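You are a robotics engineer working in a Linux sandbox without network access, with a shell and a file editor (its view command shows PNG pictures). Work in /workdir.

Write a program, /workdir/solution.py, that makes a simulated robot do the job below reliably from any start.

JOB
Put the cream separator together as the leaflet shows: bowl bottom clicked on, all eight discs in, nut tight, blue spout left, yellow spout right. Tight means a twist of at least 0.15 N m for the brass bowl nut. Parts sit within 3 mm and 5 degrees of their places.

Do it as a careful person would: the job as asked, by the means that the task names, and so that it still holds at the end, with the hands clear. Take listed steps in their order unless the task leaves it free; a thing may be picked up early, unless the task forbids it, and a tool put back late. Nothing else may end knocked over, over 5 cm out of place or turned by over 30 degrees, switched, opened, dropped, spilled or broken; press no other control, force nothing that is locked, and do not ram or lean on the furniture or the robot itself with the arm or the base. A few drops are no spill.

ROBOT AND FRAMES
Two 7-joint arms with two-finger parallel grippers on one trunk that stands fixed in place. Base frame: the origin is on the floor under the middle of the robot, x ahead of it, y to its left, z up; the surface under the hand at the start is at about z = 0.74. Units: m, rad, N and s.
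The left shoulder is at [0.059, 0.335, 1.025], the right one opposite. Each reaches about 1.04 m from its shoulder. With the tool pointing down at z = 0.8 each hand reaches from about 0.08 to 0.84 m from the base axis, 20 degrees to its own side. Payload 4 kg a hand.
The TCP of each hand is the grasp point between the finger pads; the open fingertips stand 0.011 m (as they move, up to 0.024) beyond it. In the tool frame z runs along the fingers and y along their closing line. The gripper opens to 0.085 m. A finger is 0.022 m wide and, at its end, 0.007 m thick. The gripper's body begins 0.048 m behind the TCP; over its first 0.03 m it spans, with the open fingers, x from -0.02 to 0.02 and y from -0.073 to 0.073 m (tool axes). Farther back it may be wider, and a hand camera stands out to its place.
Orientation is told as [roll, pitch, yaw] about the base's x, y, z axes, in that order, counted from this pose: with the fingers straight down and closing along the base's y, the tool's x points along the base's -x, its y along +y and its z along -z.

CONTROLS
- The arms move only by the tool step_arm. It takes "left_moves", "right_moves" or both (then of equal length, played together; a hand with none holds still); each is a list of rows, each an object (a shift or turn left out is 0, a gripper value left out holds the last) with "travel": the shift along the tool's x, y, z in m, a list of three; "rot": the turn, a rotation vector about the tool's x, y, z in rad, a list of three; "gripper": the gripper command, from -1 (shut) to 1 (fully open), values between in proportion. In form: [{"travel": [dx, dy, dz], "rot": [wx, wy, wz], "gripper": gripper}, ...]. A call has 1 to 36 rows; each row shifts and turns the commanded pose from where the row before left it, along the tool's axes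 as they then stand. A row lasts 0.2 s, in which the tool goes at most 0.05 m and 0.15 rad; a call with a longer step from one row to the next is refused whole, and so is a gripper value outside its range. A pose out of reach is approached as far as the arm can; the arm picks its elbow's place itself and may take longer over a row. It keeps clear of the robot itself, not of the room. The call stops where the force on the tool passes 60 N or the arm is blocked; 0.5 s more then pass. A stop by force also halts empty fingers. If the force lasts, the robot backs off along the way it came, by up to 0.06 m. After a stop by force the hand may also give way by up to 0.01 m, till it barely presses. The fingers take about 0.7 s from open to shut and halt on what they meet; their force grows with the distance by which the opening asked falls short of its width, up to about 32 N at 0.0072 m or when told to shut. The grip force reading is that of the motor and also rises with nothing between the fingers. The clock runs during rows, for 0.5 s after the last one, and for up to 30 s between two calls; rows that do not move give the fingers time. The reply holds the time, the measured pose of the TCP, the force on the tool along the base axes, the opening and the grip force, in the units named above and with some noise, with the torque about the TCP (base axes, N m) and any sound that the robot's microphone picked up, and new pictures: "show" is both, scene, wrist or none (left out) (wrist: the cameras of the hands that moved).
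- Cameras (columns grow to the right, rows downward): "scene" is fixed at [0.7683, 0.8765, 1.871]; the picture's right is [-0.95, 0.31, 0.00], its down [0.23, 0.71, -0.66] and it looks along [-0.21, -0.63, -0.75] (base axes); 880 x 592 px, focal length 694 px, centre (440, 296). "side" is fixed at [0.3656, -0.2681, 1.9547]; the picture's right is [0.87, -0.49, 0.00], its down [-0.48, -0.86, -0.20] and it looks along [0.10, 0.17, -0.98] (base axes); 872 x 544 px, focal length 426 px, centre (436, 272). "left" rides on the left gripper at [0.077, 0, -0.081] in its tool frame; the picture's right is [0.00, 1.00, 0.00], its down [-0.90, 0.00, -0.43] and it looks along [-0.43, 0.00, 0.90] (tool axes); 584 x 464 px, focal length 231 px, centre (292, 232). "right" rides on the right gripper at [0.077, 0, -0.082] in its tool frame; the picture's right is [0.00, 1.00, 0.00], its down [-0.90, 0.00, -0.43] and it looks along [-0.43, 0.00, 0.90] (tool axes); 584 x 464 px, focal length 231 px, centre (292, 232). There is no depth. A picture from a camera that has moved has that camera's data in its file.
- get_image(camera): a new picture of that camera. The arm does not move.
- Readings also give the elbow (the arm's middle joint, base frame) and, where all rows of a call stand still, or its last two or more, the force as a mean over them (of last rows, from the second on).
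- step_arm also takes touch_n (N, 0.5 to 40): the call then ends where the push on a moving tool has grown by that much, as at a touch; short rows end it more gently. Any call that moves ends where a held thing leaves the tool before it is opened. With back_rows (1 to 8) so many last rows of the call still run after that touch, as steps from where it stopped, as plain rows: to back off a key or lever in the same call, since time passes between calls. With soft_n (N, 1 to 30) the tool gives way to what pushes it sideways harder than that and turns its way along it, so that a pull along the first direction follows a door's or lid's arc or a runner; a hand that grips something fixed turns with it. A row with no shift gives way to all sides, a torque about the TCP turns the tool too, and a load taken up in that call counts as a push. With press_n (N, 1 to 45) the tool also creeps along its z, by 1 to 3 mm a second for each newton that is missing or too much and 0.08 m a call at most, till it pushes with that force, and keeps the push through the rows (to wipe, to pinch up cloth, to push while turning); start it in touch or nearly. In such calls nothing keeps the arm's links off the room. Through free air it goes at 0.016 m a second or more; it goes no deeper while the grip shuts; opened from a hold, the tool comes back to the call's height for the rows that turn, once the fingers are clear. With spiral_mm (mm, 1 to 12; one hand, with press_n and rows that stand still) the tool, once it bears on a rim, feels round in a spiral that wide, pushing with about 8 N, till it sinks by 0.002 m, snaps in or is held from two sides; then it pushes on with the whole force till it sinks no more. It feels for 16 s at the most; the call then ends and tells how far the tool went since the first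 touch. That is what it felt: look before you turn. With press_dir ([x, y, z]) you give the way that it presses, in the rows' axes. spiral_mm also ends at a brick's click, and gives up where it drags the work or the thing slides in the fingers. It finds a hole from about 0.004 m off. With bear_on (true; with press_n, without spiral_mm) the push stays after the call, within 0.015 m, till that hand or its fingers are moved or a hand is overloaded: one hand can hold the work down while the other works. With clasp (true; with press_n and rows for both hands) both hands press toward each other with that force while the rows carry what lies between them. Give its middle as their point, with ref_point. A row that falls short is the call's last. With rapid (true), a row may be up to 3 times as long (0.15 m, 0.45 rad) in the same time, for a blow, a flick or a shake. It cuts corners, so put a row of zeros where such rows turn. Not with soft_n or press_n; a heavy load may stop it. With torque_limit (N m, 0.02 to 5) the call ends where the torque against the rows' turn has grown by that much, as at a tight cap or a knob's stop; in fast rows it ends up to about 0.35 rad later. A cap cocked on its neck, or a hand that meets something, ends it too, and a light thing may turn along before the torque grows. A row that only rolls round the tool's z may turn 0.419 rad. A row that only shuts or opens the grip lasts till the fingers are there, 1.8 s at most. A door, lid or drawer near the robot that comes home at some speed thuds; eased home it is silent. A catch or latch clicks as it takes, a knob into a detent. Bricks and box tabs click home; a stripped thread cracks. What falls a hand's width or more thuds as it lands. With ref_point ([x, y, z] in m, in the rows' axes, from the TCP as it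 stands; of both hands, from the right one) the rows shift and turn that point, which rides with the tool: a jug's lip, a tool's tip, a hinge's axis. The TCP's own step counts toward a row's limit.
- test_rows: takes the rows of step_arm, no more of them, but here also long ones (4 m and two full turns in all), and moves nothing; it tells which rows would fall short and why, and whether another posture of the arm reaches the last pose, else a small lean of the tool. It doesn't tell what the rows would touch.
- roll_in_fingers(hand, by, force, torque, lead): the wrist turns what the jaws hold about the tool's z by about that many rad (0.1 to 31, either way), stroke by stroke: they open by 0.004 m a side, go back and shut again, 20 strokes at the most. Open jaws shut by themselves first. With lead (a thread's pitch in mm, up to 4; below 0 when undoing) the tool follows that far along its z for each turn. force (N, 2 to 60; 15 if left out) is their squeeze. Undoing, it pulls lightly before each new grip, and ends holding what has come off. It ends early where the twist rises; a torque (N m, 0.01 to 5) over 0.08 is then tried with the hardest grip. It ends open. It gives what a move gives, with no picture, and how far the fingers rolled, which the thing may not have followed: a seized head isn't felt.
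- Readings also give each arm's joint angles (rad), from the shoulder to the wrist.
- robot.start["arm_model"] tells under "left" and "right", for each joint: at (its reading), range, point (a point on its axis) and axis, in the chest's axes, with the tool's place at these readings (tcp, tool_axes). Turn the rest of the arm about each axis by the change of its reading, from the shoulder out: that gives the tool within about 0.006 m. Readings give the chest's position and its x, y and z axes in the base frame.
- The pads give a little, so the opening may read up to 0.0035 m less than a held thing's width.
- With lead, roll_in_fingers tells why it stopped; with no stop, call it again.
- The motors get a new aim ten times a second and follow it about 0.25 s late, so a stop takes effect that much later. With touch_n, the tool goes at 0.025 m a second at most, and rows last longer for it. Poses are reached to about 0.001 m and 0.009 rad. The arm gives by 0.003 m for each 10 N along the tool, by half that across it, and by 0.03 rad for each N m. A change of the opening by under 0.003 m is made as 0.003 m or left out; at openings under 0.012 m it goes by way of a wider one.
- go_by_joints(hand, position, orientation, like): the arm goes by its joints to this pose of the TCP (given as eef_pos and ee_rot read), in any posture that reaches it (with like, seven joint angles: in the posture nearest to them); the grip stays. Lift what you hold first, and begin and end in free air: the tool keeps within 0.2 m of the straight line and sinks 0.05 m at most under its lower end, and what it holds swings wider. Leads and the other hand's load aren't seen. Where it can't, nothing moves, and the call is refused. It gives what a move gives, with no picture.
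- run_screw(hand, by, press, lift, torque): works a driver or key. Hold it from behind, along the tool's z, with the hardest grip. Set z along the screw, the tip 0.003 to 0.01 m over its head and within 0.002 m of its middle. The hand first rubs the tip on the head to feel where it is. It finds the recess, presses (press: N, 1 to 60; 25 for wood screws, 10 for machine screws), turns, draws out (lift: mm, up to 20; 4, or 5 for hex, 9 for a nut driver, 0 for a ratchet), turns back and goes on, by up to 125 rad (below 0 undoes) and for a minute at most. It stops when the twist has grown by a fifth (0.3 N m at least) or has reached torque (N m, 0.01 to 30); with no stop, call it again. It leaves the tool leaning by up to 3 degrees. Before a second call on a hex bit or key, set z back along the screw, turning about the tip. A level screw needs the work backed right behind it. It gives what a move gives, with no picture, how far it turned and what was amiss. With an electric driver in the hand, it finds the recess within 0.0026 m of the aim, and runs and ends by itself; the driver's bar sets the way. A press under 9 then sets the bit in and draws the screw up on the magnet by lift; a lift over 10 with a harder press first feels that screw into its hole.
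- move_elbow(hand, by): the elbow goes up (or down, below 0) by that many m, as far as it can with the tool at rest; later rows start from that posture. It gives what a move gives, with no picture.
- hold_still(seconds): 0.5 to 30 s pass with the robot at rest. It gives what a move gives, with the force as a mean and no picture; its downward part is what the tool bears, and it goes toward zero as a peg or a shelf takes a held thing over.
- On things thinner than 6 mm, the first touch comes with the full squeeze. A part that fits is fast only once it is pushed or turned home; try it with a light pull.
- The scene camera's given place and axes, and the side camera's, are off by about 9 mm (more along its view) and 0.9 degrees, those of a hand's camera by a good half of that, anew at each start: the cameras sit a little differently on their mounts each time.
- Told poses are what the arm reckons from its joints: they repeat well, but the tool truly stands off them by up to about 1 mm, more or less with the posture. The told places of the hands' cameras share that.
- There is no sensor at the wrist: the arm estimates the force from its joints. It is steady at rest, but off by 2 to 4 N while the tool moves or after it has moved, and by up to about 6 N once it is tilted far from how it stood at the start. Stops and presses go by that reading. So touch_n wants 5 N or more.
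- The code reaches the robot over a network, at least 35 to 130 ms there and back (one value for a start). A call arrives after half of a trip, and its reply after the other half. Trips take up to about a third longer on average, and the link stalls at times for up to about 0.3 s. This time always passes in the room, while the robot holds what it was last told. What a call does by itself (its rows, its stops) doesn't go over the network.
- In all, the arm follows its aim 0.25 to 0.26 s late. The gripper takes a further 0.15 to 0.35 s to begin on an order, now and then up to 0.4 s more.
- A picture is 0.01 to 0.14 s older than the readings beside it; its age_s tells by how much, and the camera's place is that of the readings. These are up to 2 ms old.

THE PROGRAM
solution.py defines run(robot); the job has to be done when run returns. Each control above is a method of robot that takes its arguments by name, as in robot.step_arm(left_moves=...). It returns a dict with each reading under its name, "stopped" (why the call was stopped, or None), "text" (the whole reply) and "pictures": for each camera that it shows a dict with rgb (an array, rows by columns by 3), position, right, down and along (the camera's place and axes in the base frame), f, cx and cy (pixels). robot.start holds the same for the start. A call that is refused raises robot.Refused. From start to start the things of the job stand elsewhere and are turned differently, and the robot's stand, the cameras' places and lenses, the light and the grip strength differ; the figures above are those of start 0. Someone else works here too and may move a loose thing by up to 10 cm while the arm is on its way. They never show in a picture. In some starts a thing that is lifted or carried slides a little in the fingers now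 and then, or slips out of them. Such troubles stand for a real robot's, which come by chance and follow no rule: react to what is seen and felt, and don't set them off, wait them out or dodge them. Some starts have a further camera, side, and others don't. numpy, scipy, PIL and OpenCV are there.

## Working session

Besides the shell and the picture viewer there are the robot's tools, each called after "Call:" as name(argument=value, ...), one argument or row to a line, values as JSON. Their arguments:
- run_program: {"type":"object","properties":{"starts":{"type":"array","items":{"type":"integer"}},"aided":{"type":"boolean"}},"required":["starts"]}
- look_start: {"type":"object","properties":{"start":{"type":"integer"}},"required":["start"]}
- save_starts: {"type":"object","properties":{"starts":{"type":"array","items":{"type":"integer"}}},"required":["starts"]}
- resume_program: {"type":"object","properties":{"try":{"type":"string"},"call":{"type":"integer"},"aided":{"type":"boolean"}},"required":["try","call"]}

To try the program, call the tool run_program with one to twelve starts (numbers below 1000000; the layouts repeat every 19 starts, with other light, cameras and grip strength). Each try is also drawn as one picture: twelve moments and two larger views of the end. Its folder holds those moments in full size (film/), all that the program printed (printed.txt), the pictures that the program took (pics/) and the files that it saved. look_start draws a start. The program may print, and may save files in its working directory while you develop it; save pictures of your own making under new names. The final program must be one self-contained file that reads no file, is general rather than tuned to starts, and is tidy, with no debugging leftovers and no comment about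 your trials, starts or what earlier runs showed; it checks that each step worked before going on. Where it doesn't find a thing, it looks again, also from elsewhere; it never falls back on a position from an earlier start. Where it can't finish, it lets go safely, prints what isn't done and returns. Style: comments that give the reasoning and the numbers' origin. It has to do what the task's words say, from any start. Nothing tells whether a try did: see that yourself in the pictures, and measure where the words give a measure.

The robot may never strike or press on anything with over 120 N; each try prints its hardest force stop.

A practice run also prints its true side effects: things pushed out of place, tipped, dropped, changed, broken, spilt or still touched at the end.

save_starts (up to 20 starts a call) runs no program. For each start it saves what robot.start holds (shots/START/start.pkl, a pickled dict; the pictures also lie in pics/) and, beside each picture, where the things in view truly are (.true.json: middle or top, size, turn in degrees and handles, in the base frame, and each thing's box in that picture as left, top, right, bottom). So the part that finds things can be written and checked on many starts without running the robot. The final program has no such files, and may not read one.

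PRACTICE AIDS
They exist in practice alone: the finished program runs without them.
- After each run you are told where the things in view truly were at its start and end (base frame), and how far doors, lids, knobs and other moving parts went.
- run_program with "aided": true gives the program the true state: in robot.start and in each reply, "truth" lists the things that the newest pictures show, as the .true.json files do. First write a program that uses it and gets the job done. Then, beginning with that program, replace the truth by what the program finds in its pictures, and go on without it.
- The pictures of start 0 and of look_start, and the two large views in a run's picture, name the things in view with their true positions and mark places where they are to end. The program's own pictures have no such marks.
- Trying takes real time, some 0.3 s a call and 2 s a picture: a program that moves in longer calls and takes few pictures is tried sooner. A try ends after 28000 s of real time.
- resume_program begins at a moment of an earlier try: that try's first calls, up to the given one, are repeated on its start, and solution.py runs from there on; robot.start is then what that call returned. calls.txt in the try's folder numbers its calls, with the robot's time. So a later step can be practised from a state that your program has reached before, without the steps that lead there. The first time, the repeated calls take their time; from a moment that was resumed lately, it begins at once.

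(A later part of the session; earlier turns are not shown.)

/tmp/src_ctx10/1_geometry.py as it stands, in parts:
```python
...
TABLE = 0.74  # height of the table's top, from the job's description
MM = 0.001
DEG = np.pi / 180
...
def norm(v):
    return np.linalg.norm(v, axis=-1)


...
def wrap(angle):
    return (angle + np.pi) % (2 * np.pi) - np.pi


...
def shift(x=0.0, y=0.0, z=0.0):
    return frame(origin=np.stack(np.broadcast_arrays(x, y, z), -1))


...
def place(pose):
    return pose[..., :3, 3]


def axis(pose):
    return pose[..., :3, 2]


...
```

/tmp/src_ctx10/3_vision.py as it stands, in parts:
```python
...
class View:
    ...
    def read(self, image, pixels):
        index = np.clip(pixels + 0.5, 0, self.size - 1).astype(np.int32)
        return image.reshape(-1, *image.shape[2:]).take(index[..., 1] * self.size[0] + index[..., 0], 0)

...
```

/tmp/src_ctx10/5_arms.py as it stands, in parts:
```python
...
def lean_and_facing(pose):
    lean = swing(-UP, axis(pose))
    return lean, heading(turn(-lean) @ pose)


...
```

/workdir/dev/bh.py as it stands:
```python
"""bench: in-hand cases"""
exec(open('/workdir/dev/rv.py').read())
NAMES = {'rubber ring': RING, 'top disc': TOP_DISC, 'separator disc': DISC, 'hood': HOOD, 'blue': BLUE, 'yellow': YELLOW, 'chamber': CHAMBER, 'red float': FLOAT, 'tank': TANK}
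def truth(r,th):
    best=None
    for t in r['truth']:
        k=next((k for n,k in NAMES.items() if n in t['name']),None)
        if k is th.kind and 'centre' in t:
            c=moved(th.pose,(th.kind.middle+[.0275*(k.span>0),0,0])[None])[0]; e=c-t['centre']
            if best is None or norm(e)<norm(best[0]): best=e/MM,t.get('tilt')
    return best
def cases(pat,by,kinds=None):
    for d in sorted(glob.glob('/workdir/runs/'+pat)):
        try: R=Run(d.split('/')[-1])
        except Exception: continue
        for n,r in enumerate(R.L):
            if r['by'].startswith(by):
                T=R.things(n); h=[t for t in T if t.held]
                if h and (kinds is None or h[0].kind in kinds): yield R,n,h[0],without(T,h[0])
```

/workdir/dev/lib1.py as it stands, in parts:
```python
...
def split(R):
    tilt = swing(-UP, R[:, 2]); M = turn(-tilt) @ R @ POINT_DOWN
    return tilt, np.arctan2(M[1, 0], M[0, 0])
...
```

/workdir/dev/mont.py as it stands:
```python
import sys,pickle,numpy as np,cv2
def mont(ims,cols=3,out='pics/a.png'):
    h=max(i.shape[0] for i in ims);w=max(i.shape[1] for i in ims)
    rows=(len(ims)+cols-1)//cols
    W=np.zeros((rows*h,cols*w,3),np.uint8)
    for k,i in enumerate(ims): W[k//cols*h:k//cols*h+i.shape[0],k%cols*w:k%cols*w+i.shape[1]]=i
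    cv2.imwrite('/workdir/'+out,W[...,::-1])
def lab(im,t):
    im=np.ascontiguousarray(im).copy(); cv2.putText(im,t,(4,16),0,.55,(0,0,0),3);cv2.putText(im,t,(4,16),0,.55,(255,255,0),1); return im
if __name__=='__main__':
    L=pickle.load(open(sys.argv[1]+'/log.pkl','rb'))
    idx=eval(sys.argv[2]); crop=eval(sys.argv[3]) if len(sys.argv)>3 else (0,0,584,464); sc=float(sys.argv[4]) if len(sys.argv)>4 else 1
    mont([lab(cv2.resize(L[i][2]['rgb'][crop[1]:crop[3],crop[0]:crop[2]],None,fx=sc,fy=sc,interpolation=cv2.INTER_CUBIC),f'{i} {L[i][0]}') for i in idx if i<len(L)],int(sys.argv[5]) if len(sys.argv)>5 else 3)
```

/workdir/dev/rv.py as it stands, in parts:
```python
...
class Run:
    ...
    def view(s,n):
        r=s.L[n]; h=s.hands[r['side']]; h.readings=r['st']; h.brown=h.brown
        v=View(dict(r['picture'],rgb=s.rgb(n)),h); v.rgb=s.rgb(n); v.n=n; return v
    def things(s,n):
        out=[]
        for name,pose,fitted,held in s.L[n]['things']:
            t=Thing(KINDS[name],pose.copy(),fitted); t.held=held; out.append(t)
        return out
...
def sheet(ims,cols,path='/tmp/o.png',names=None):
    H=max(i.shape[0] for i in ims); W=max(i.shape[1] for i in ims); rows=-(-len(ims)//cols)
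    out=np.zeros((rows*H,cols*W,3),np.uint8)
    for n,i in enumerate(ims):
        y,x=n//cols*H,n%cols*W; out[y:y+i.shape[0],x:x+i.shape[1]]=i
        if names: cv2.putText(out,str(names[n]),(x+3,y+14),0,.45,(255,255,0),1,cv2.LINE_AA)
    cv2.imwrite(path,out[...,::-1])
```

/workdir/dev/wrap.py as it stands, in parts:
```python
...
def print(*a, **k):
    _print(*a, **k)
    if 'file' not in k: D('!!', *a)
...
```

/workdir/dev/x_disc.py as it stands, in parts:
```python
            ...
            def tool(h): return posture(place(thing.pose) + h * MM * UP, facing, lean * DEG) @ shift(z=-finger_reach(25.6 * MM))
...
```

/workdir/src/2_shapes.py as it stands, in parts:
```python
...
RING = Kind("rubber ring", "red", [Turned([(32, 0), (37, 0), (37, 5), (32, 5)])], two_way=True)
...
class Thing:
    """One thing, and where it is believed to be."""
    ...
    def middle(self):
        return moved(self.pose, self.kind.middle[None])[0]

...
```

```bash
cd /workdir/dev; cat > t62.py <<'E'
from rv import *
rows=[]
for d in sorted(glob.glob('/workdir/runs/02[56789]*')+glob.glob('/workdir/runs/030*')):
    try: R=Run(d.split('/')[-1])
    except Exception: continue
    L=R.L
    for n in range(len(L)-2):
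        held=[t for t in L[n]['things'] if t[3]]
        if held and held[0][0]=='rubber ring' and L[n]['by'].startswith('insert') and 'look_round' in L[n+1]['by']:
            v=R.view(n); 
            ax=np.mean([[t[1][:2,3] for t in L[k]['things'] if t[0]=='base'][0] for k in range(n+2,min(n+30,len(L)))],0)
            fac=lean_and_facing(v.tool)[1]; side=np.sign(wrap(np.arctan2(*(place(v.tool@shift(11*MM,0,24*MM))[:2]-ax)[::-1])-fac))
            Rm=np.array([[np.cos(fac),np.sin(fac)],[-np.sin(fac)*side,np.cos(fac)*side]])
            tr=lambda k:next(t for t in L[k]['truth'] if 'ring' in t['name'])
            bel=lambda k:Thing(RING,[t for t in L[k]['things'] if t[0]=='rubber ring'][0][1])
            r=np.r_[tr(n+1)['tilt'],np.concatenate([Rm@(np.array(tr(k)['centre'][:2])-ax)/MM for k in (n-1,n,n+1)]),Rm@(bel(n).middle[:2]-ax)/MM,Rm@axis(bel(n).pose)[:2]/DEG,(tr(n)['centre'][2]-TABLE)/MM,norm(lean_and_facing(v.tool)[0])/DEG]
            rows.append(r)
rows=np.array(rows); rows=rows[np.argsort(rows[:,0])]
print('tilt | high(fwd,side) | low | after | believed | lean of axis | z | lean'); print(rows)
for m in (rows[:,0]==0,(rows[:,0]>0)&(rows[:,0]<9)): print(rows[m].mean(0),rows[m].std(0))
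E
python t62.py
```

```text
tilt | high(fwd,side) | low | after | believed | lean of axis | z | lean
[[ 0.  -1.6  0.8  0.3  1.4  0.3  1.4  0.7  0.1 -0.5 -0.  82.  42.5]
 [ 0.   0.9 -0.3  0.2 -1.   0.1  0.4  1.7  0.4 -0.1  0.1 82.  45.7]
 [ 0.  -1.4 -0.1 -1.4 -0.1 -0.7 -0.8 -1.   0.1 -0.  -0.1 81.  43.8]
 [ 0.   1.4  1.4  0.7  0.6  0.  -0.1 -0.6 -0.  -0.   0.2 82.  43.1]
 [ 0.  -1.   0.7  0.4  0.7  0.4  0.7  0.5  0.7  0.1 -0.  82.  44.2]
 [ 0.   1.1  0.5  0.4  1.2  0.4  1.2 -0.   0.7 -0.2 -0.3 82.  43.7]
 [ 0.   1.5 -0.2  0.1 -0.3  0.8 -1.   0.9  0.4 -0.  -0.1 83.  45.2]
 [ 0.  -1.6 -0.2 -0.6 -0.4 -0.6 -0.4  0.7  0.1 -0.1  0.1 82.  44.6]
 [ 0.  -0.2  1.7 -0.2  1.7 -0.2  1.7  0.2  0.1 -0.2 -0.1 81.  46. ]
 [ 0.  -0.8  0.9 -0.1  1.6 -0.1  1.6 -0.3  0.3 -0.2 -0.  83.  44.1]
 [ 0.  -0.   0.8 -0.9  0.3 -0.9  0.3  0.1  0.2 -0.  -0.  83.  48.3]
 [ 0.  -1.1 -2.4 -0.3 -0.2 -0.3 -0.2  0.2  0.2 -0.1 -0.  81.  47.3]
 [ 0.  -0.6  0.2 -0.6  0.2 -0.9 -0.8 -0.4 -0.6  0.   0.1 83.  43.9]
 [ 0.   0.7  0.4  0.7  0.4  0.7  0.4  0.   0.5 -0.3  0.3 82.  44.1]
 [ 0.   2.   2.5  0.6  1.1  1.3  1.8  0.1  0.1  0.1 -0.1 81.  46.8]
 [ 0.   0.7 -0.3 -0.3  1.4  0.2  0.6 -0.   0.7 -0.3 -0.3 81.  46. ]
 [ 0.   1.1 -0.5  0.1 -0.3  0.1 -0.3 -0.5 -0.1  0.   0.3 83.  44.2]
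 [ 0.   0.2  0.9 -0.5  0.2 -0.5  0.2 -0.2  0.1 -0.1 -0.  82.  45.9]
 [ 0.  -3.   1.1 -0.9  0.4 -0.9  0.4  0.9 -0.1 -0.6 -0.2 82.  48.3]
 [ 0.  -0.3  0.1  0.2  1.   0.2  1.  -0.4  0.7 -0.4 -0.3 82.  44.9]
 [ 5.  -0.1  0.6  0.1  1.5  0.1  1.5 -0.5  1.3 -0.2 -0.4 84.  44.4]
 [ 5.   0.2 -0.5 -1.2 -0.2 -1.2 -0.2 -0.5  0.4  0.   0.  84.  46.2]
 [ 5.  -2.  -0.2 -1.3 -1.  -1.3 -1.   0.2  0.  -0.3  0.2 83.  48.1]
 [ 5.  -1.8  0.4 -0.4  0.4 -0.4  0.4  1.1 -0.2 -0.4  0.1 84.  47.9]
 [ 5.  -1.9  0.1 -1.9  0.1 -1.9  0.1  0.6 -0.2 -0.7  0.4 84.  48.2]
 [ 6.  -2.6  2.1 -1.9  2.7 -1.9  2.7  0.4 -0.1  0.3  0.3 83.  52.3]
 [ 6.  -0.8  1.8 -2.3  1.8 -2.3  1.8  0.2 -0.2 -0.4  0.3 85.  48.3]
 [ 6.  -0.5  0.6 -1.2  1.3 -0.5  0.6  0.1 -0.  -0.1 -0.1 84.  47.4]
 [ 6.  -0.7  0.1  0.   0.8  0.   0.8  0.6  0.3 -0.1  0.1 84.  46.7]
 [ 6.  -0.6  0.3 -0.6  0.3 -0.6  0.3  0.7  0.2 -0.1  0.4 82.  50.6]
 [ 9.  -2.1  1.7 -0.8 -6.  -0.8 -6.   0.8 -0.2 -0.1 -0.1 83.  51.1]]
[ 0.  -0.1  0.4 -0.1  0.5 -0.   0.4  0.1  0.2 -0.1 -0.  82.  45.1] [0.  1.3 1.  0.6 0.7 0.6 0.8 0.6 0.3 0.2 0.2 0.7 1.6]
[ 5.5 -1.1  0.5 -1.1  0.8 -1.   0.7  0.3  0.2 -0.2  0.1 83.7 48. ] [0.5 0.9 0.8 0.8 1.  0.8 1.  0.5 0.4 0.3 0.2 0.8 2.1]
```

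```bash
cd /workdir; sed -n 111,175p runs/030_start105/dev.txt | grep -v "host\|check[12]" | cut -c1-170 | head -50; for d in runs/02[89]* runs/030*; do grep -E "^\[[0-9|]*\] (DISC|TOP DISC|HOOD|BLUE|YELLOW|FLOAT|TANK|PLUG)" $d/dev.txt | awk -v d=$(basename $d) '{split($0,a,"[(,]"); if (a[4]>0.85) print d, $0}' | cut -c1-130; done
```

```text
[647|1981]   fingers 0.67 v77 err [-0.1  0.  -0.2] tilt 0.6/1 op 26.0 chg [-0.2  0.   0.3] 0.7
[658|2040]   lower  [ 0.   0.  88.1] [-0.1  0.6  5.3]
[658|2043]   fingers 0.57 v78 err [ 0.7  0.1 -0.6] tilt 1.1/1 op 26.0 chg [-0.2 -0.   0.1] 1.1
[676|2111]   check3 0.74 v81 off [-1.2  0.4  5.6] axis [-1.2  0.4] tilt 7.5  seat err [1.  0.2 2. ] tilt 0.0/8
[676|2116] DISC left c1.8 (0.497,0.070,0.872 f0 l22) (0.494,0.070,0.872 f0 l15)  seat
[685|2144]   inspect v83 0.63 err [-0.1  0.4  0.4] tilt 8.1/8 PROPPED
[702|2214]   fingers 0.60 v85 err [0.7 0.5 0.1] tilt 9.7/9 op 26.0 chg [-0.3 -0.   0.4] 1.6
[702|2215]   held left c0.9 (0.497,0.069,0.977 f0 l22) (0.494,0.070,0.873 f0 l13)  seat
[704|2223]   fingers 0.65 v86 err [ 0.1  0.4 -0.4] tilt 0.7/0 op 26.0 chg [-0.2 -0.   0.3] 0.6
[713|2260]   lower  [ 0.2 -0.1 88.2] [-1.2  0.5  3.5]
[713|2262]   fingers 0.56 v87 err [1.1 0.3 0.4] tilt 0.7/1 op 26.0 chg [-0.2 -0.  -0.1] 0.6
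[730|2309]   check3 0.74 v90 off [-0.9  0.3  5.3] axis [-0.9  0.3] tilt 8.6  seat err [0.9 0.7 2. ] tilt 0.0/8
[730|2313] DISC left c1.7 (0.495,0.069,0.872 f-14 l17) (0.492,0.071,0.872 f0 l9)  seat
[740|2335]   inspect v92 0.76 err [-0.3 -0.1  0.8] tilt 8.4/8 PROPPED
[758|2391]   fingers 0.61 v94 err [ 0.9 -0.   0.1] tilt 10.2/11 op 24.0 chg [-0.1 -0.1  0.5] 2.3
[758|2393]   held left c0.7 (0.495,0.068,0.977 f-14 l17) (0.491,0.071,0.873 f-14 l7)  seat
[760|2400]   fingers 0.65 v95 err [ 0.4 -0.2  0.1] tilt 1.1/2 op 24.0 chg [-0.1 -0.   0.4] 1.2
[769|2442]   lower  [-0.  -0.2 88.8] [ 3.7 -0.9  2.4]
[769|2445]   fingers 0.50 v96 err [1.  0.1 0.2] tilt 0.5/1 op 24.0 chg [0.1 0.  0. ] 0.3
[787|2500]   check3 0.73 v99 off [-0.7  0.7  8.9] axis [-0.7  0.7] tilt 8.0  seat err [ 1.  -0.7  2. ] tilt 0.0/9
[787|2502] DISC left c0.2 (0.405,0.288,0.785 f0 l0) (0.488,0.070,0.874 f-59 l0)  seat
[793|2513]   inspect v100 0.67 err [ 0.4  0.4 -0. ] tilt 0.0/0 
[804|2546]   fingers 0.68 v102 err [0.9 0.5 0.3] tilt 1.0/0 op 26.0 chg [-0.1 -0.1  0.3] 0.9
[804|2547]   held left c0.2 (0.405,0.288,0.819 f0 l0) (0.488,0.070,0.874 f-14 l0)  seat
[810|2565]   fingers 0.67 v103 err [ 0.6 -0.1 -0.2] tilt 0.4/1 op 26.0 chg [-0.1 -0.1  0. ] 0.3
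[819|2593]   lower TOUCH [ 1.4  0.2 94.4] [-0.9  0.1  2.2]
[821|2598]   lower TOUCH [ 1.3  0.1 94.3] [-0.4 -0.1  2.1]
[828|2628]   SPIRAL [ 0.8 -0.4 94.3] stopped in row 2 (left hand): it sank and bears again, or is held from
[828|2628] !! disc: the disc stays 5 mm too high
[832|2641]   held left c0.2 (0.487,0.070,0.975 f-15 l1) (0.487,0.070,0.874 f-14 l0)  seat
[833|2645]   fingers 0.63 v104 err [ 0.2  0.8 -0.2] tilt 0.8/1 op 26.0 chg [-0.5  0.   0.1] 0.9
[842|2678]   lower TOUCH [ 0.3  0.2 94.7] [ 0.  -0.7  0.2]
[843|2687]   lower TOUCH [ 0.2  0.  94.6] [ 0.1 -1.1  1.8]
[852|2744]   SPIRAL [ 0.5 -0.6 93.7] stopped in row 2 (left hand): it sank and bears again, or is held from
[852|2744] !! disc: the disc stays 6 mm too high
[856|2767]   held left c0.2 (0.488,0.069,0.975 f-15 l1) (0.487,0.070,0.874 f-15 l1)  seat
[857|2772]   fingers 0.64 v105 err [ 0.1  0.8 -0.1] tilt 0.3/1 op 26.0 chg [-0.2  0.   0.1] 0.2
[868|2826]   lower TOUCH [ 0.8  0.3 94.5] [-0.7  1.   0.4]
[869|2836]   lower TOUCH [ 0.7  0.2 94.3] [-0.8  1.   0.1]
[877|2890]   SPIRAL [ 0.  -0.6 94. ] stopped in row 2 (left hand): it sank and bears again, or is held from
[877|2890] !! disc: the disc stays 5 mm too high
[881|2911]   held left c0.2 (0.487,0.069,0.975 f-15 l2) (0.488,0.070,0.874 f-15 l1)  seat
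[883|2916]   fingers 0.65 v106 err [ 0.1 -0.1 -0.2] tilt 0.4/1 op 26.0 chg [-0.  -0.   0.1] 0.3
[891|2955]   lower TOUCH [ 0.6  0.3 94.3] [-1.2 -0.5  2.8]
[893|2962]   lower TOUCH [ 0.6  0.3 94.2] [-1.6 -0.5  3.1]
[901|3010]   SPIRAL [-0.5 -0.4 94.2] stopped in row 2 (left hand): it sank and bears again, or is held from
[901|3010] !! disc: the disc stays 5 mm too high
[905|3033]   held left c1.2 (0.487,0.069,0.975 f-15 l2) (0.620,0.220,0.785 f0 l2)  STOP tilt 0>0>0
[909|3048]   fingers 0.77 v107 err [-0.3  0.2 -0.1] tilt 0.9/1 op 26.0 chg [0.  0.  0.1] 0.8
[914|3063]   lower  [132.3 149.3  -0.7] [-1.2 -0.5  3.3]
028_start79 [262|641] DISC left c1.3 (0.635,0.024,0.866 f-43 l36) (0.631,0.020,0.865 f-14 l39)  seat
028_start79 [323|816] DISC right c1.2 (0.635,0.013,0.866 f44 l36) (0.634,0.017,0.866 f14 l32)  seat
028_start79 [374|966] DISC right c1.1 (0.632,0.014,0.866 f45 l40) (0.631,0.018,0.865 f14 l39)  seat
028_start79 [457|1173] DISC right c1.3 (0.634,0.018,0.866 f13 l36) (0.632,0.018,0.865 f14 l39)  seat
028_start79 [506|1312] DISC right c1.3 (0.630,0.018,0.865 f14 l40) (0.631,0.019,0.865 f14 l39)  seat
028_start79 [545|1406] DISC left c1.3 (0.634,0.026,0.866 f-28 l37) (0.632,0.023,0.865 f-14 l39)  seat
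028_start79 [597|1550] DISC left c1.2 (0.638,0.025,0.866 f-74 l36) (0.634,0.020,0.866 f-14 l32)  seat
028_start79 [608|1576] DISC right c1.1 (0.633,0.017,0.871 f30 l36) (0.631,0.016,0.865 f14 l39)  seat
028_start79 [641|1653] DISC left c1.1 (0.639,0.027,0.871 f-89 l37) (0.634,0.020,0.866 f-14 l32)  seat
028_start79 [672|1754] DISC left c1.0 (0.637,0.026,0.870 f-74 l37) (0.634,0.020,0.866 f-14 l32)  seat
028_start79 [697|1829] DISC left c1.1 (0.633,0.026,0.868 f-44 l42) (0.631,0.020,0.865 f-14 l39)  seat
028_start79 [868|2340] DISC right c1.3 (0.633,0.016,0.866 f13 l36) (0.631,0.017,0.865 f14 l39)  seat
028_start79 [1629|6063] BLUE SPOUT left c1.1 (0.583,0.000,0.900 f-71 l0) (0.586,-0.000,0.900 f-70 l0)  seat
028_start79 [1739|6343] YELLOW SPOUT left c0.1 (0.588,-0.001,0.926 f-65 l0) (0.585,-0.000,0.927 f-70 l0)  seat
028_start79 [1782|6450] YELLOW SPOUT left c0.1 (0.583,-0.001,0.927 f-68 l0) (0.586,-0.000,0.927 f-70 l0)  seat
028_start80 [236|547] DISC right c1.3 (0.533,-0.036,0.864 f45 l40) (0.533,-0.036,0.865 f45 l40)  seat
028_start80 [289|705] DISC right c1.3 (0.533,-0.036,0.864 f45 l39) (0.533,-0.036,0.865 f45 l40)  seat
028_start80 [1147|4662] YELLOW SPOUT left c0.0 (0.573,0.013,0.927 f-39 l0) (0.567,0.020,0.927 f-29 l0)  seat
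028_start81 [282|694] DISC left c1.3 (0.586,-0.076,0.866 f-43 l36) (0.584,-0.076,0.865 f-45 l40)  seat
028_start81 [290|714] DISC left c1.1 (0.582,-0.076,0.869 f-29 l37) (0.584,-0.076,0.865 f-45 l40)  seat
028_start81 [316|789] DISC left c1.1 (0.584,-0.075,0.870 f-44 l37) (0.584,-0.076,0.865 f-45 l40)  seat
028_start81 [341|863] DISC left c1.1 (0.583,-0.074,0.870 f-44 l39) (0.584,-0.076,0.865 f-45 l40)  seat
028_start81 [359|922] DISC left c1.1 (0.584,-0.074,0.869 f-44 l39) (0.584,-0.076,0.865 f-45 l40)  seat
028_start81 [387|1000] DISC right c1.1 (0.581,-0.083,0.869 f15 l38) (0.582,-0.083,0.865 f14 l39)  seat
028_start81 [410|1073] DISC right c1.1 (0.581,-0.083,0.870 f15 l38) (0.582,-0.083,0.865 f14 l39)  seat
028_start81 [440|1138] DISC left c1.1 (0.582,-0.079,0.869 f-14 l38) (0.584,-0.076,0.865 f-45 l40)  seat
028_start81 [465|1201] DISC left c1.1 (0.582,-0.076,0.868 f-29 l39) (0.584,-0.076,0.865 f-45 l40)  seat
028_start81 [493|1275] DISC right c1.1 (0.582,-0.081,0.869 f0 l37) (0.582,-0.083,0.865 f14 l39)  seat
028_start81 [500|1294] DISC right c1.4 (0.585,-0.089,0.864 f60 l40) (0.582,-0.083,0.865 f14 l39)  seat
028_start81 [554|1444] DISC right c1.3 (0.584,-0.088,0.864 f44 l40) (0.582,-0.083,0.865 f14 l39)  seat
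028_start81 [608|1588] DISC left c1.3 (0.583,-0.075,0.864 f-45 l40) (0.584,-0.076,0.865 f-45 l40)  seat
028_start81 [660|1733] DISC left c1.3 (0.585,-0.076,0.866 f-28 l37) (0.584,-0.075,0.865 f-45 l40)  seat
028_start81 [690|1825] DISC right c1.1 (0.584,-0.085,0.868 f44 l36) (0.582,-0.082,0.865 f14 l39)  seat
028_start81 [778|2199] DISC left c1.1 (0.586,-0.075,0.866 f-60 l37) (0.586,-0.077,0.866 f-45 l33)  seat
028_start81 [846|2416] DISC right c1.1 (0.587,-0.087,0.866 f59 l37) (0.585,-0.082,0.866 f14 l32)  seat
028_start81 [1271|3773] TOP DISC right c0.2 (0.589,-0.081,0.915 f0 l2) (0.588,-0.080,0.913 f0 l0)  seat
028_start82 [351|823] DISC left c1.3 (0.482,-0.024,0.864 f-44 l40) (0.483,-0.025,0.865 f-45 l40)  seat
028_start82 [413|1000] DISC left c1.3 (0.485,-0.023,0.866 f-43 l39) (0.483,-0.024,0.865 f-45 l40)  seat
028_start82 [519|1314] DISC right c1.3 (0.484,-0.036,0.866 f28 l37) (0.484,-0.036,0.865 f45 l40)  seat
028_start82 [566|1435] DISC right c1.1 (0.482,-0.033,0.866 f29 l37) (0.484,-0.033,0.866 f45 l33)  seat
028_start82 [603|1550] DISC right c1.2 (0.482,-0.035,0.865 f44 l39) (0.482,-0.035,0.865 f45 l40)  seat
028_start82 [2228|15294] YELLOW SPOUT left c0.0 (0.531,0.005,0.928 f-50 l0) (0.531,0.008,0.927 f-49 l0)  seat
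028_start85 [238|568] DISC right c1.3 (0.582,-0.080,0.864 f0 l38) (0.581,-0.082,0.865 f14 l39)  seat
028_start85 [291|718] DISC left c1.3 (0.583,-0.075,0.864 f-45 l39) (0.583,-0.074,0.865 f-45 l40)  seat
028_start85 [1222|4810] TANK right c0.0 (0.587,-0.149,1.015 f0 l4) (0.589,-0.150,1.015 f0 l4)  seat
028_start86 [306|762] DISC left c1.1 (0.482,0.072,0.866 f-30 l37) (0.484,0.072,0.866 f-45 l33)  seat
028_start86 [361|948] DISC left c1.3 (0.484,0.075,0.864 f-59 l40) (0.484,0.076,0.865 f-59 l39)  seat
028_start86 [413|1123] DISC left c1.3 (0.483,0.074,0.864 f-44 l39) (0.483,0.076,0.865 f-59 l39)  seat
028_start86 [467|1286] DISC right c1.2 (0.487,0.063,0.866 f74 l36) (0.484,0.066,0.866 f45 l33)  seat
028_start86 [526|1447] DISC left c1.2 (0.485,0.075,0.866 f-44 l36) (0.485,0.073,0.866 f-45 l33)  seat
028_start86 [579|1591] DISC right c1.1 (0.486,0.063,0.866 f74 l37) (0.484,0.066,0.866 f45 l33)  seat
028_start87 [299|729] DISC right c1.2 (0.635,0.015,0.866 f44 l36) (0.634,0.019,0.866 f14 l32)  seat
028_start87 [344|876] DISC right c1.3 (0.632,0.015,0.864 f30 l39) (0.631,0.018,0.865 f14 l39)  seat
028_start87 [399|1041] DISC left c1.3 (0.631,0.022,0.864 f-15 l40) (0.632,0.022,0.865 f-14 l39)  seat
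028_start87 [471|1215] DISC left c1.1 (0.635,0.025,0.866 f-60 l37) (0.634,0.021,0.866 f-14 l32)  seat
028_start87 [1203|4633] YELLOW SPOUT left c0.1 (0.625,0.074,0.926 f13 l0) (0.629,0.075,0.927 f10 l0)  seat
028_start88 [340|805] DISC left c1.1 (0.536,-0.073,0.866 f-74 l37) (0.534,-0.077,0.866 f-30 l33)  seat
028_start88 [394|961] DISC left c1.3 (0.535,-0.073,0.864 f-60 l40) (0.533,-0.076,0.865 f-30 l40)  seat
028_start88 [447|1111] DISC left c1.3 (0.533,-0.074,0.864 f-45 l40) (0.533,-0.076,0.865 f-30 l40)  seat
028_start88 [475|1175] DISC left c1.1 (0.530,-0.075,0.867 f-30 l41) (0.533,-0.076,0.865 f-30 l40)  seat
028_start88 [502|1238] DISC right c1.1 (0.532,-0.082,0.866 f14 l35) (0.536,-0.081,0.866 f14 l32)  seat
028_start88 [554|1368] DISC left c1.1 (0.532,-0.076,0.866 f-30 l37) (0.534,-0.077,0.866 f-30 l33)  seat
028_start88 [568|1400] DISC right c1.2 (0.534,-0.087,0.863 f59 l39) (0.534,-0.080,0.866 f14 l32)  seat
028_start88 [625|1554] DISC right c1.1 (0.535,-0.085,0.866 f59 l37) (0.534,-0.080,0.866 f14 l32)  seat
028_start91 [280|692] DISC right c1.3 (0.532,-0.034,0.864 f29 l39) (0.533,-0.036,0.865 f45 l40)  seat
028_start91 [335|864] DISC left c1.3 (0.537,-0.022,0.864 f-74 l40) (0.534,-0.025,0.865 f-45 l40)  seat
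028_start91 [383|994] DISC right c1.1 (0.533,-0.031,0.866 f0 l37) (0.535,-0.032,0.866 f14 l32)  seat
028_start94 [256|581] DISC left c1.4 (0.633,0.026,0.864 f-44 l40) (0.631,0.021,0.865 f-14 l39)  seat
028_start94 [293|687] DISC left c1.3 (0.633,0.024,0.866 f-28 l37) (0.631,0.021,0.865 f-14 l39)  seat
028_start94 [348|857] DISC right c1.3 (0.635,0.014,0.865 f59 l39) (0.631,0.018,0.865 f14 l39)  seat
030_start105 [525|1505] DISC left c1.2 (0.493,0.066,0.876 f-45 l15) (0.492,0.071,0.872 f0 l9)  seat
030_start105 [585|1749] DISC left c0.6 (0.490,0.069,0.879 f-29 l5) (0.488,0.069,0.872 f-59 l0)  seat
030_start105 [614|1858] DISC left c1.2 (0.489,0.068,0.877 f-59 l5) (0.488,0.069,0.872 f-59 l0)  seat
030_start105 [620|1886] DISC left c2.0 (0.498,0.069,0.871 f0 l23) (0.494,0.069,0.872 f0 l15)  seat
030_start105 [676|2116] DISC left c1.8 (0.497,0.070,0.872 f0 l22) (0.494,0.070,0.872 f0 l15)  seat
030_start105 [730|2313] DISC left c1.7 (0.495,0.069,0.872 f-14 l17) (0.492,0.071,0.872 f0 l9)  seat
030_start106 [1016|4427] YELLOW SPOUT left c0.0 (0.623,0.076,0.926 f14 l0) (0.627,0.075,0.927 f10 l0)  seat
030_start106 [1064|4544] YELLOW SPOUT left c0.0 (0.583,0.006,0.926 f-74 l0) (0.585,0.000,0.927 f-70 l0)  seat
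030_start107 [1058|4576] BLUE SPOUT right c0.8 (0.494,-0.041,0.899 f49 l0) (0.495,-0.043,0.900 f49 l0)  seat
030_start108 [1168|5060] YELLOW SPOUT right c0.0 (0.517,0.022,0.933 f21 l5) (0.529,0.025,0.927 f10 l0)  seat
030_start108 [1256|5318] FLOAT CHAMBER left c0.0 (0.492,-0.060,0.960 f-59 l0) (0.490,-0.059,0.960 f-59 l0)  seat
030_start109 [1056|4223] BLUE SPOUT right c1.0 (0.628,-0.188,0.899 f-9 l0) (0.629,-0.186,0.900 f-10 l0)  seat
030_start110 [1174|5184] TANK left c0.0 (0.476,-0.065,1.015 f-59 l4) (0.478,-0.065,1.015 f-59 l4)  seat
030_start113 [941|4531] BLUE SPOUT left c1.3 (0.591,-0.015,0.899 f-49 l14) (0.593,-0.013,0.900 f-50 l15)  seat
030_start115 [1019|4352] YELLOW SPOUT right c0.0 (0.618,-0.177,0.927 f33 l0) (0.616,-0.180,0.927 f29 l0)  seat
030_start115 [1095|4554] FLOAT CHAMBER right c0.0 (0.590,-0.186,0.961 f0 l0) (0.589,-0.187,0.960 f0 l0)  seat
030_start118 [977|4339] YELLOW SPOUT left c0.0 (0.558,0.022,0.926 f-21 l0) (0.567,0.019,0.927 f-29 l0)  seat
```

```bash
cd /workdir; for s in 107 110 111 118; do echo "=== $s"; awk '/PLUG/{f=1} f' runs/030_start$s/dev.txt | awk '!/BLUE|YELLOW|FLOAT|TANK/' | grep -v "host\|check\|SIGHT" | cut -c1-200 | uniq -f1 | tail -n +1 | awk '{k=$2$3$4$5; if (c[k]++<3) print}' | tail -22; done
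```

```text
=== 107
[1267|5184] PLUG left c2.4 (0.497,-0.159,0.819 f29 l59) (0.528,-0.069,1.034 f-45 l59)  seat
[1276|5212]   inspect v166 0.43 no truth 
[1278|5216] !! plug: no clear way for the left hand
[1278|5231]   NOWAY
[1278|5231] !! plug: no way is found to pick up the plug
[1303|5284]   FOUND [('plug', array([ 508.8, -151.8,  780. ]), 0, False)]
[1303|5300]   NOWAY
[1303|5300] !! plug: no way is found to pick up the plug
[1334|5365]   FOUND [('plug', array([ 509.3, -152.2,  780. ]), 0, False)]
[1334|5381]   NOWAY
[1334|5381] !! plug: no way is found to pick up the plug
[1385|5490]   FOUND [('plug', array([ 509.3, -152.1,  780. ]), 0, False)]
[1385|5506] !! Gave up: the plug couldn't be put in. Not done: plug
[1407|5544] END peak MB 227 cpu 194
=== 110
[1229|5368] !! plug: the right arm fell short
[1240|5392] PLUG left c3.2 (0.509,-0.117,0.819 f45 l59) (0.416,-0.206,0.819 f-75 l59)  STOP tilt 0>0>0
[1255|5423]   inspect v161 0.50 no truth 
[1257|5427] !! plug: no clear way for the left hand
[1269|5457] PLUG right c3.5 (0.519,-0.124,0.812 f89 l85) (0.360,-0.177,0.812 f89 l85)  STOP tilt 0>0>0
[1275|5470]      ['stopped in row 2 (right hand): the force on the tool passed its limit at 60 N (the readings are from after the stop); the commanded pose is now the me']
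[1275|5470] !! plug: stopped in row 2 (right hand): the force on the tool passed its limit at 60 N (the readings are from after the stop); the commanded pose is now the measured one
[1277|5483] PLUG right c3.6 (0.512,-0.119,0.819 f59 l59) (0.416,-0.234,0.819 f75 l59)  STOP tilt 0>0>0
[1289|5505]   inspect v163 0.54 no truth 
[1291|5509] !! plug: no clear way for the right hand
[1291|5525] PLUG right c4.5 (0.523,-0.123,0.812 f105 l85) (0.364,-0.176,0.812 f105 l85)  STOP tilt 0>0>0
[1303|5541]   inspect v165 0.45 no truth 
[1303|5541] !! plug: no clear way for the right hand
[1310|5556] PLUG left c4.6 (0.508,-0.113,0.823 f-149 l45) (0.363,0.088,0.823 f-75 l45)  STOP tilt 0>0>0
[1323|5585]   inspect v167 0.46 no truth 
[1333|5607] PLUG right c5.1 (0.513,-0.120,0.819 f-120 l59) (0.373,-0.167,0.819 f-30 l59)  STOP tilt 0>0>0
[1344|5633]   inspect v169 0.49 no truth 
[1353|5660] PLUG left c5.0 (0.504,-0.115,0.812 f29 l84) (0.529,-0.016,1.027 f-59 l85)  seat
[1365|5694] !! plug: the left arm fell short
[1368|5811] !! Gave up: the plug couldn't be put in. Not done: plug
[1368|5811] !! The left hand stays where it is: no clear way for the left hand
[1368|5811] END peak MB 227 cpu 263
=== 111
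[1213|5135] PLUG right c2.2 (0.573,0.039,0.823 f135 l45) (0.592,-0.091,1.038 f-75 l45)  seat
[1226|5171]   inspect v156 0.59 no truth 
[1239|5206]   fingers 0.59 v158 no truth op 22.0 chg [-0.4  0.1  0.5] 0.8
[1239|5208]   held right c2.1 (0.573,0.039,0.858 f134 l44) (0.592,-0.091,1.038 f-75 l44)  seat
[1239|5214]   NOLOW
[1248|5239]      ['stopped in row 9 (right hand): the held thing left the tool; the commanded pose is now the measured one']
[1248|5239] !! plug: stopped in row 9 (right hand): the held thing left the tool; the commanded pose is now the measured one
[1265|5278]   FOUND [('plug', array([549.9,  48.7, 749. ]), 85, False)]
[1265|5278]   NOWAY
[1265|5278] !! plug: no way is found to pick up the plug
[1274|5298]   FOUND [('plug', array([549.6,  48.9, 749. ]), 85, False)]
[1274|5298]   NOWAY
[1274|5298] !! plug: no way is found to pick up the plug
[1280|5315]   FOUND [('plug', array([549.8,  48.8, 749. ]), 85, False)]
[1280|5316]   NOWAY
[1280|5316] !! plug: no way is found to pick up the plug
[1292|5342]   FOUND [('plug', array([549.8,  48.4, 749. ]), 85, False)]
[1292|5343] !! Gave up: the plug couldn't be put in. Not done: plug
[1298|5354] END peak MB 222 cpu 126
=== 118
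[1146|4832] PLUG left c2.1 (0.617,0.018,0.819 f-120 l59) (0.529,-0.020,1.034 f-45 l59)  seat
[1160|4858]   inspect v156 0.43 no truth 
[1163|4862] !! plug: no clear way for the left hand
[1163|4874] PLUG left c2.8 (0.614,0.012,0.825 f59 l29) (0.529,0.200,0.825 f0 l29)  STOP tilt 0>0>0
[1182|4906]   inspect v159 0.44 no truth 
[1194|4931]   fingers 0.42 v161 no truth op 22.0 chg [-0.2  0.   0.2] 0.2
[1194|4939]   held left c2.3 (0.614,0.013,0.860 f60 l29) (0.529,0.200,0.825 f0 l29)  STOP tilt 0>0>0
[1200|4948]   fingers 0.65 v162 no truth op 22.0 chg [-0.   0.   0.2] 0.3
[1205|4959]   lower  [-19.4 229.7  -0.5] [-1.4  2.5  1.2]
[1210|4970]   set down
[1210|4971] PLUG left c0.3 (0.516,0.200,0.827 f0 l15) (0.537,-0.026,1.042 f-59 l14)  seat
[1213|4976]   inspect v163 0.62 no truth 
[1223|4997]   fingers 0.66 v165 no truth op 22.0 chg [-0.1 -0.3 -0.2] 0.5
[1223|4999]   held left c0.3 (0.516,0.199,0.862 f0 l14) (0.537,-0.026,1.042 f-60 l15)  seat
[1231|5026]   fingers 0.64 v166 no truth op 22.0 chg [ 0.   0.  -0.1] 0.1
[1239|5055]   lower  [ -0.1  -0.2 214.9] [-1.7  1.8 -0.3]
[1239|5057]   fingers 0.51 v167 no truth op 22.0 chg [ 0.   0.1 -0.1] 0.2
[1264|5140] !! The separator is put together.
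[1274|5160] END peak MB 227 cpu 121
```

```bash
cd /workdir; cat dev/pl.py; cat dev/state.py; cut -c1-220 runs/030_start114/dev.txt | head -40
```

```text
"""planner replay"""
exec(open('/workdir/dev/bh.py').read())
def desc(p):
    l, f = lean_and_facing(p); return '(%.3f,%.3f,%.3f f%d l%d)' % (*place(p), f / DEG, norm(l) / DEG)
def mkscene(T):
    b=next(t for t in T if t.kind is BASE); T.sort(key=lambda t:t is not b); x,y=place(b.pose)[:2]
    return Scene(np.float32([(x-.24,y-.635),(x+.435,y-.635),(x+.435,y+.635),(x-.24,y+.635)]),T)
def mkhands(R=None):
    hs=[]
    for s in ('left','right'):
        h=Hand(None,{s+'_ee_rot':[0,0,0],s+'_eef_pos':[0,0,0]},s); h.pose=h.home; h.readings={s+'_joint angles':[0]*7,s+'_opening':.085}; h.camera=R.hands[s].camera if R else None; hs.append(h)
    return hs
def topview(sc,path='/tmp/o.png'):
    im=np.full((800,1400,3),230,np.uint8); f=lambda p:np.c_[700-p[:,1]*1000,1100-p[:,0]*1000].astype(np.int32)
    cv2.polylines(im,[f(sc.table)],True,(0,0,0))
    for t in sc.things:
        p=f(t.footprint()[:,0]); cv2.polylines(im,[p],True,(200,0,0)); cv2.putText(im,t.kind.name[:9],tuple(int(a) for a in p.mean(0)-(25,0)),0,.4,(0,0,0))
    cv2.imwrite(path,cv2.resize(im[100:],None,fx=.7,fy=.7,interpolation=cv2.INTER_AREA))
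"""state.py run view -> dev/x_state.py (the job's belief at that view) and the call number of that picture"""
exec(open('/workdir/dev/pl.py').read())
import base64
run,n=sys.argv[1],int(sys.argv[2]); R=Run(run); r=R.L[n]
blob=dict(things=r['things'],mounts={s:(h.mount,h.camera) for s,h in R.hands.items()},side=r['side'])
calls=[l.split()[0] for l in open(R.dir+'/calls.txt') if 'get_image' in l]
open('/workdir/dev/x_state.py','w').write('''
import base64
_B = pickle.loads(base64.b64decode(%r))
_KINDS = {k.name: k for k in list(globals().values()) if isinstance(k, Kind)}
def restore(job):
    T = [Thing(_KINDS[n], p, f) for n, p, f, h in _B['things']]
    b = next(t for t in T if t.kind is BASE); T.sort(key=lambda t: (t is not b, not t.fitted, t.pose[2, 3])); x, y = place(b.pose)[:2]
    job.scene = Scene(np.float32([(x - .24, y - .635), (x + .435, y - .635), (x + .435, y + .635), (x - .24, y + .635)]), T)
    for h in job.hands: h.mount, h.camera = _B['mounts'][h.side]; h.heard = 'snap'
    job.to_do = STEPS[sum(t.fitted for t in T) - 1:]; job.tight = True
    return next(h for h in job.hands if h.side == _B['side'])
''' % base64.b64encode(pickle.dumps(blob)).decode())
print('call',calls[n],r['by'],r['side'],[t[0] for t in r['things'] if t[2]][-2:],'held',[t[0] for t in r['things'] if t[3]])
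[65|198] survey [(array([0.6, 4.1, 5.5]), array([ 4.5, -0.9, -1.1])), (array([ 1.2, -2.2,  2. ]), array([ 4.2,  1.7, -7.6]))] missing [] propped [] base [ 638.  -130.9  740. ] n 23
[65|237] BOWL BOTTOM left c1.9 (0.743,0.012,0.779 f-108 l17) (0.627,-0.120,0.859 f-45 l100)  seat
[104|274] !! bowl bottom: not where it was: bowl bottom
[116|300]   FOUND [('bowl bottom', array([832.5,  59.6, 764.4]), 109, False)]
[116|301]   NOWAY
[116|301] !! bowl bottom: no way is found to pick up the bowl bottom
[125|320]   FOUND [('bowl bottom', array([832.2,  59.8, 764.4]), 109, False)]
[125|320]   NOWAY
[125|320] !! bowl bottom: no way is found to pick up the bowl bottom
[130|333]   FOUND [('bowl bottom', array([832.1,  59.9, 764.4]), 109, False)]
[130|333]   NOWAY
[130|333] !! bowl bottom: no way is found to pick up the bowl bottom
[138|354]   FOUND [('bowl bottom', array([832.4,  59.8, 764.4]), 109, False)]
[138|354]   NOWAY
[138|354] !! bowl bottom: no way is found to pick up the bowl bottom
[138|354] !! Gave up: the bowl bottom couldn't be put in. Not done: bowl bottom, rubber ring, disc, disc, disc, disc, disc, disc, disc, disc, top disc, hood, nut, blue spout, yellow spout, float chamber, float, tank, plu
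[143|363] END peak MB 227 cpu 35
```

```bash
cd /workdir/dev; cat > t63.py <<'E'
exec(open('/workdir/dev/pl.py').read())
ims=[]
for run,n in (('030*114',-1),('030*107',166),('030*110',161),('030*111',-1)):
    R=Run(run); T=R.things(n); 
    if run=='030*114': print([t.kind.name for t in T])
    ims.append(R.rgb(n))
    if n==-1:
        k=len(R.L)-1
        while not any(t[0]==('bowl bottom' if '114' in run else 'plug') for t in R.L[k]['things']): k-=1
        print(k)
sheet(ims,2)
E
python t63.py; ls ../runs/030_start114 ../runs/030_start114/film | head -30
```

```text
['nut', 'yellow spout', 'rubber ring', 'wooden stand', 'disc', 'disc', 'top disc', 'float', 'plug', 'tank', 'hood', 'disc', 'disc', 'disc', 'float chamber', 'blue spout', 'disc', 'base', 'disc', 'leaflet', 'wooden rest', 'disc']
16
158
../runs/030_start114:
calls.txt
dev.txt
film
film.png
pics
printed.txt
solution.py
views00.pkl

../runs/030_start114/film:
00_0s.png
01_13s.png
02_19s.png
03_35s.png
04_41s.png
05_55s.png
06_61s.png
07_98s.png
08_104s.png
09_122s.png
10_130s.png
11_144s.png
```

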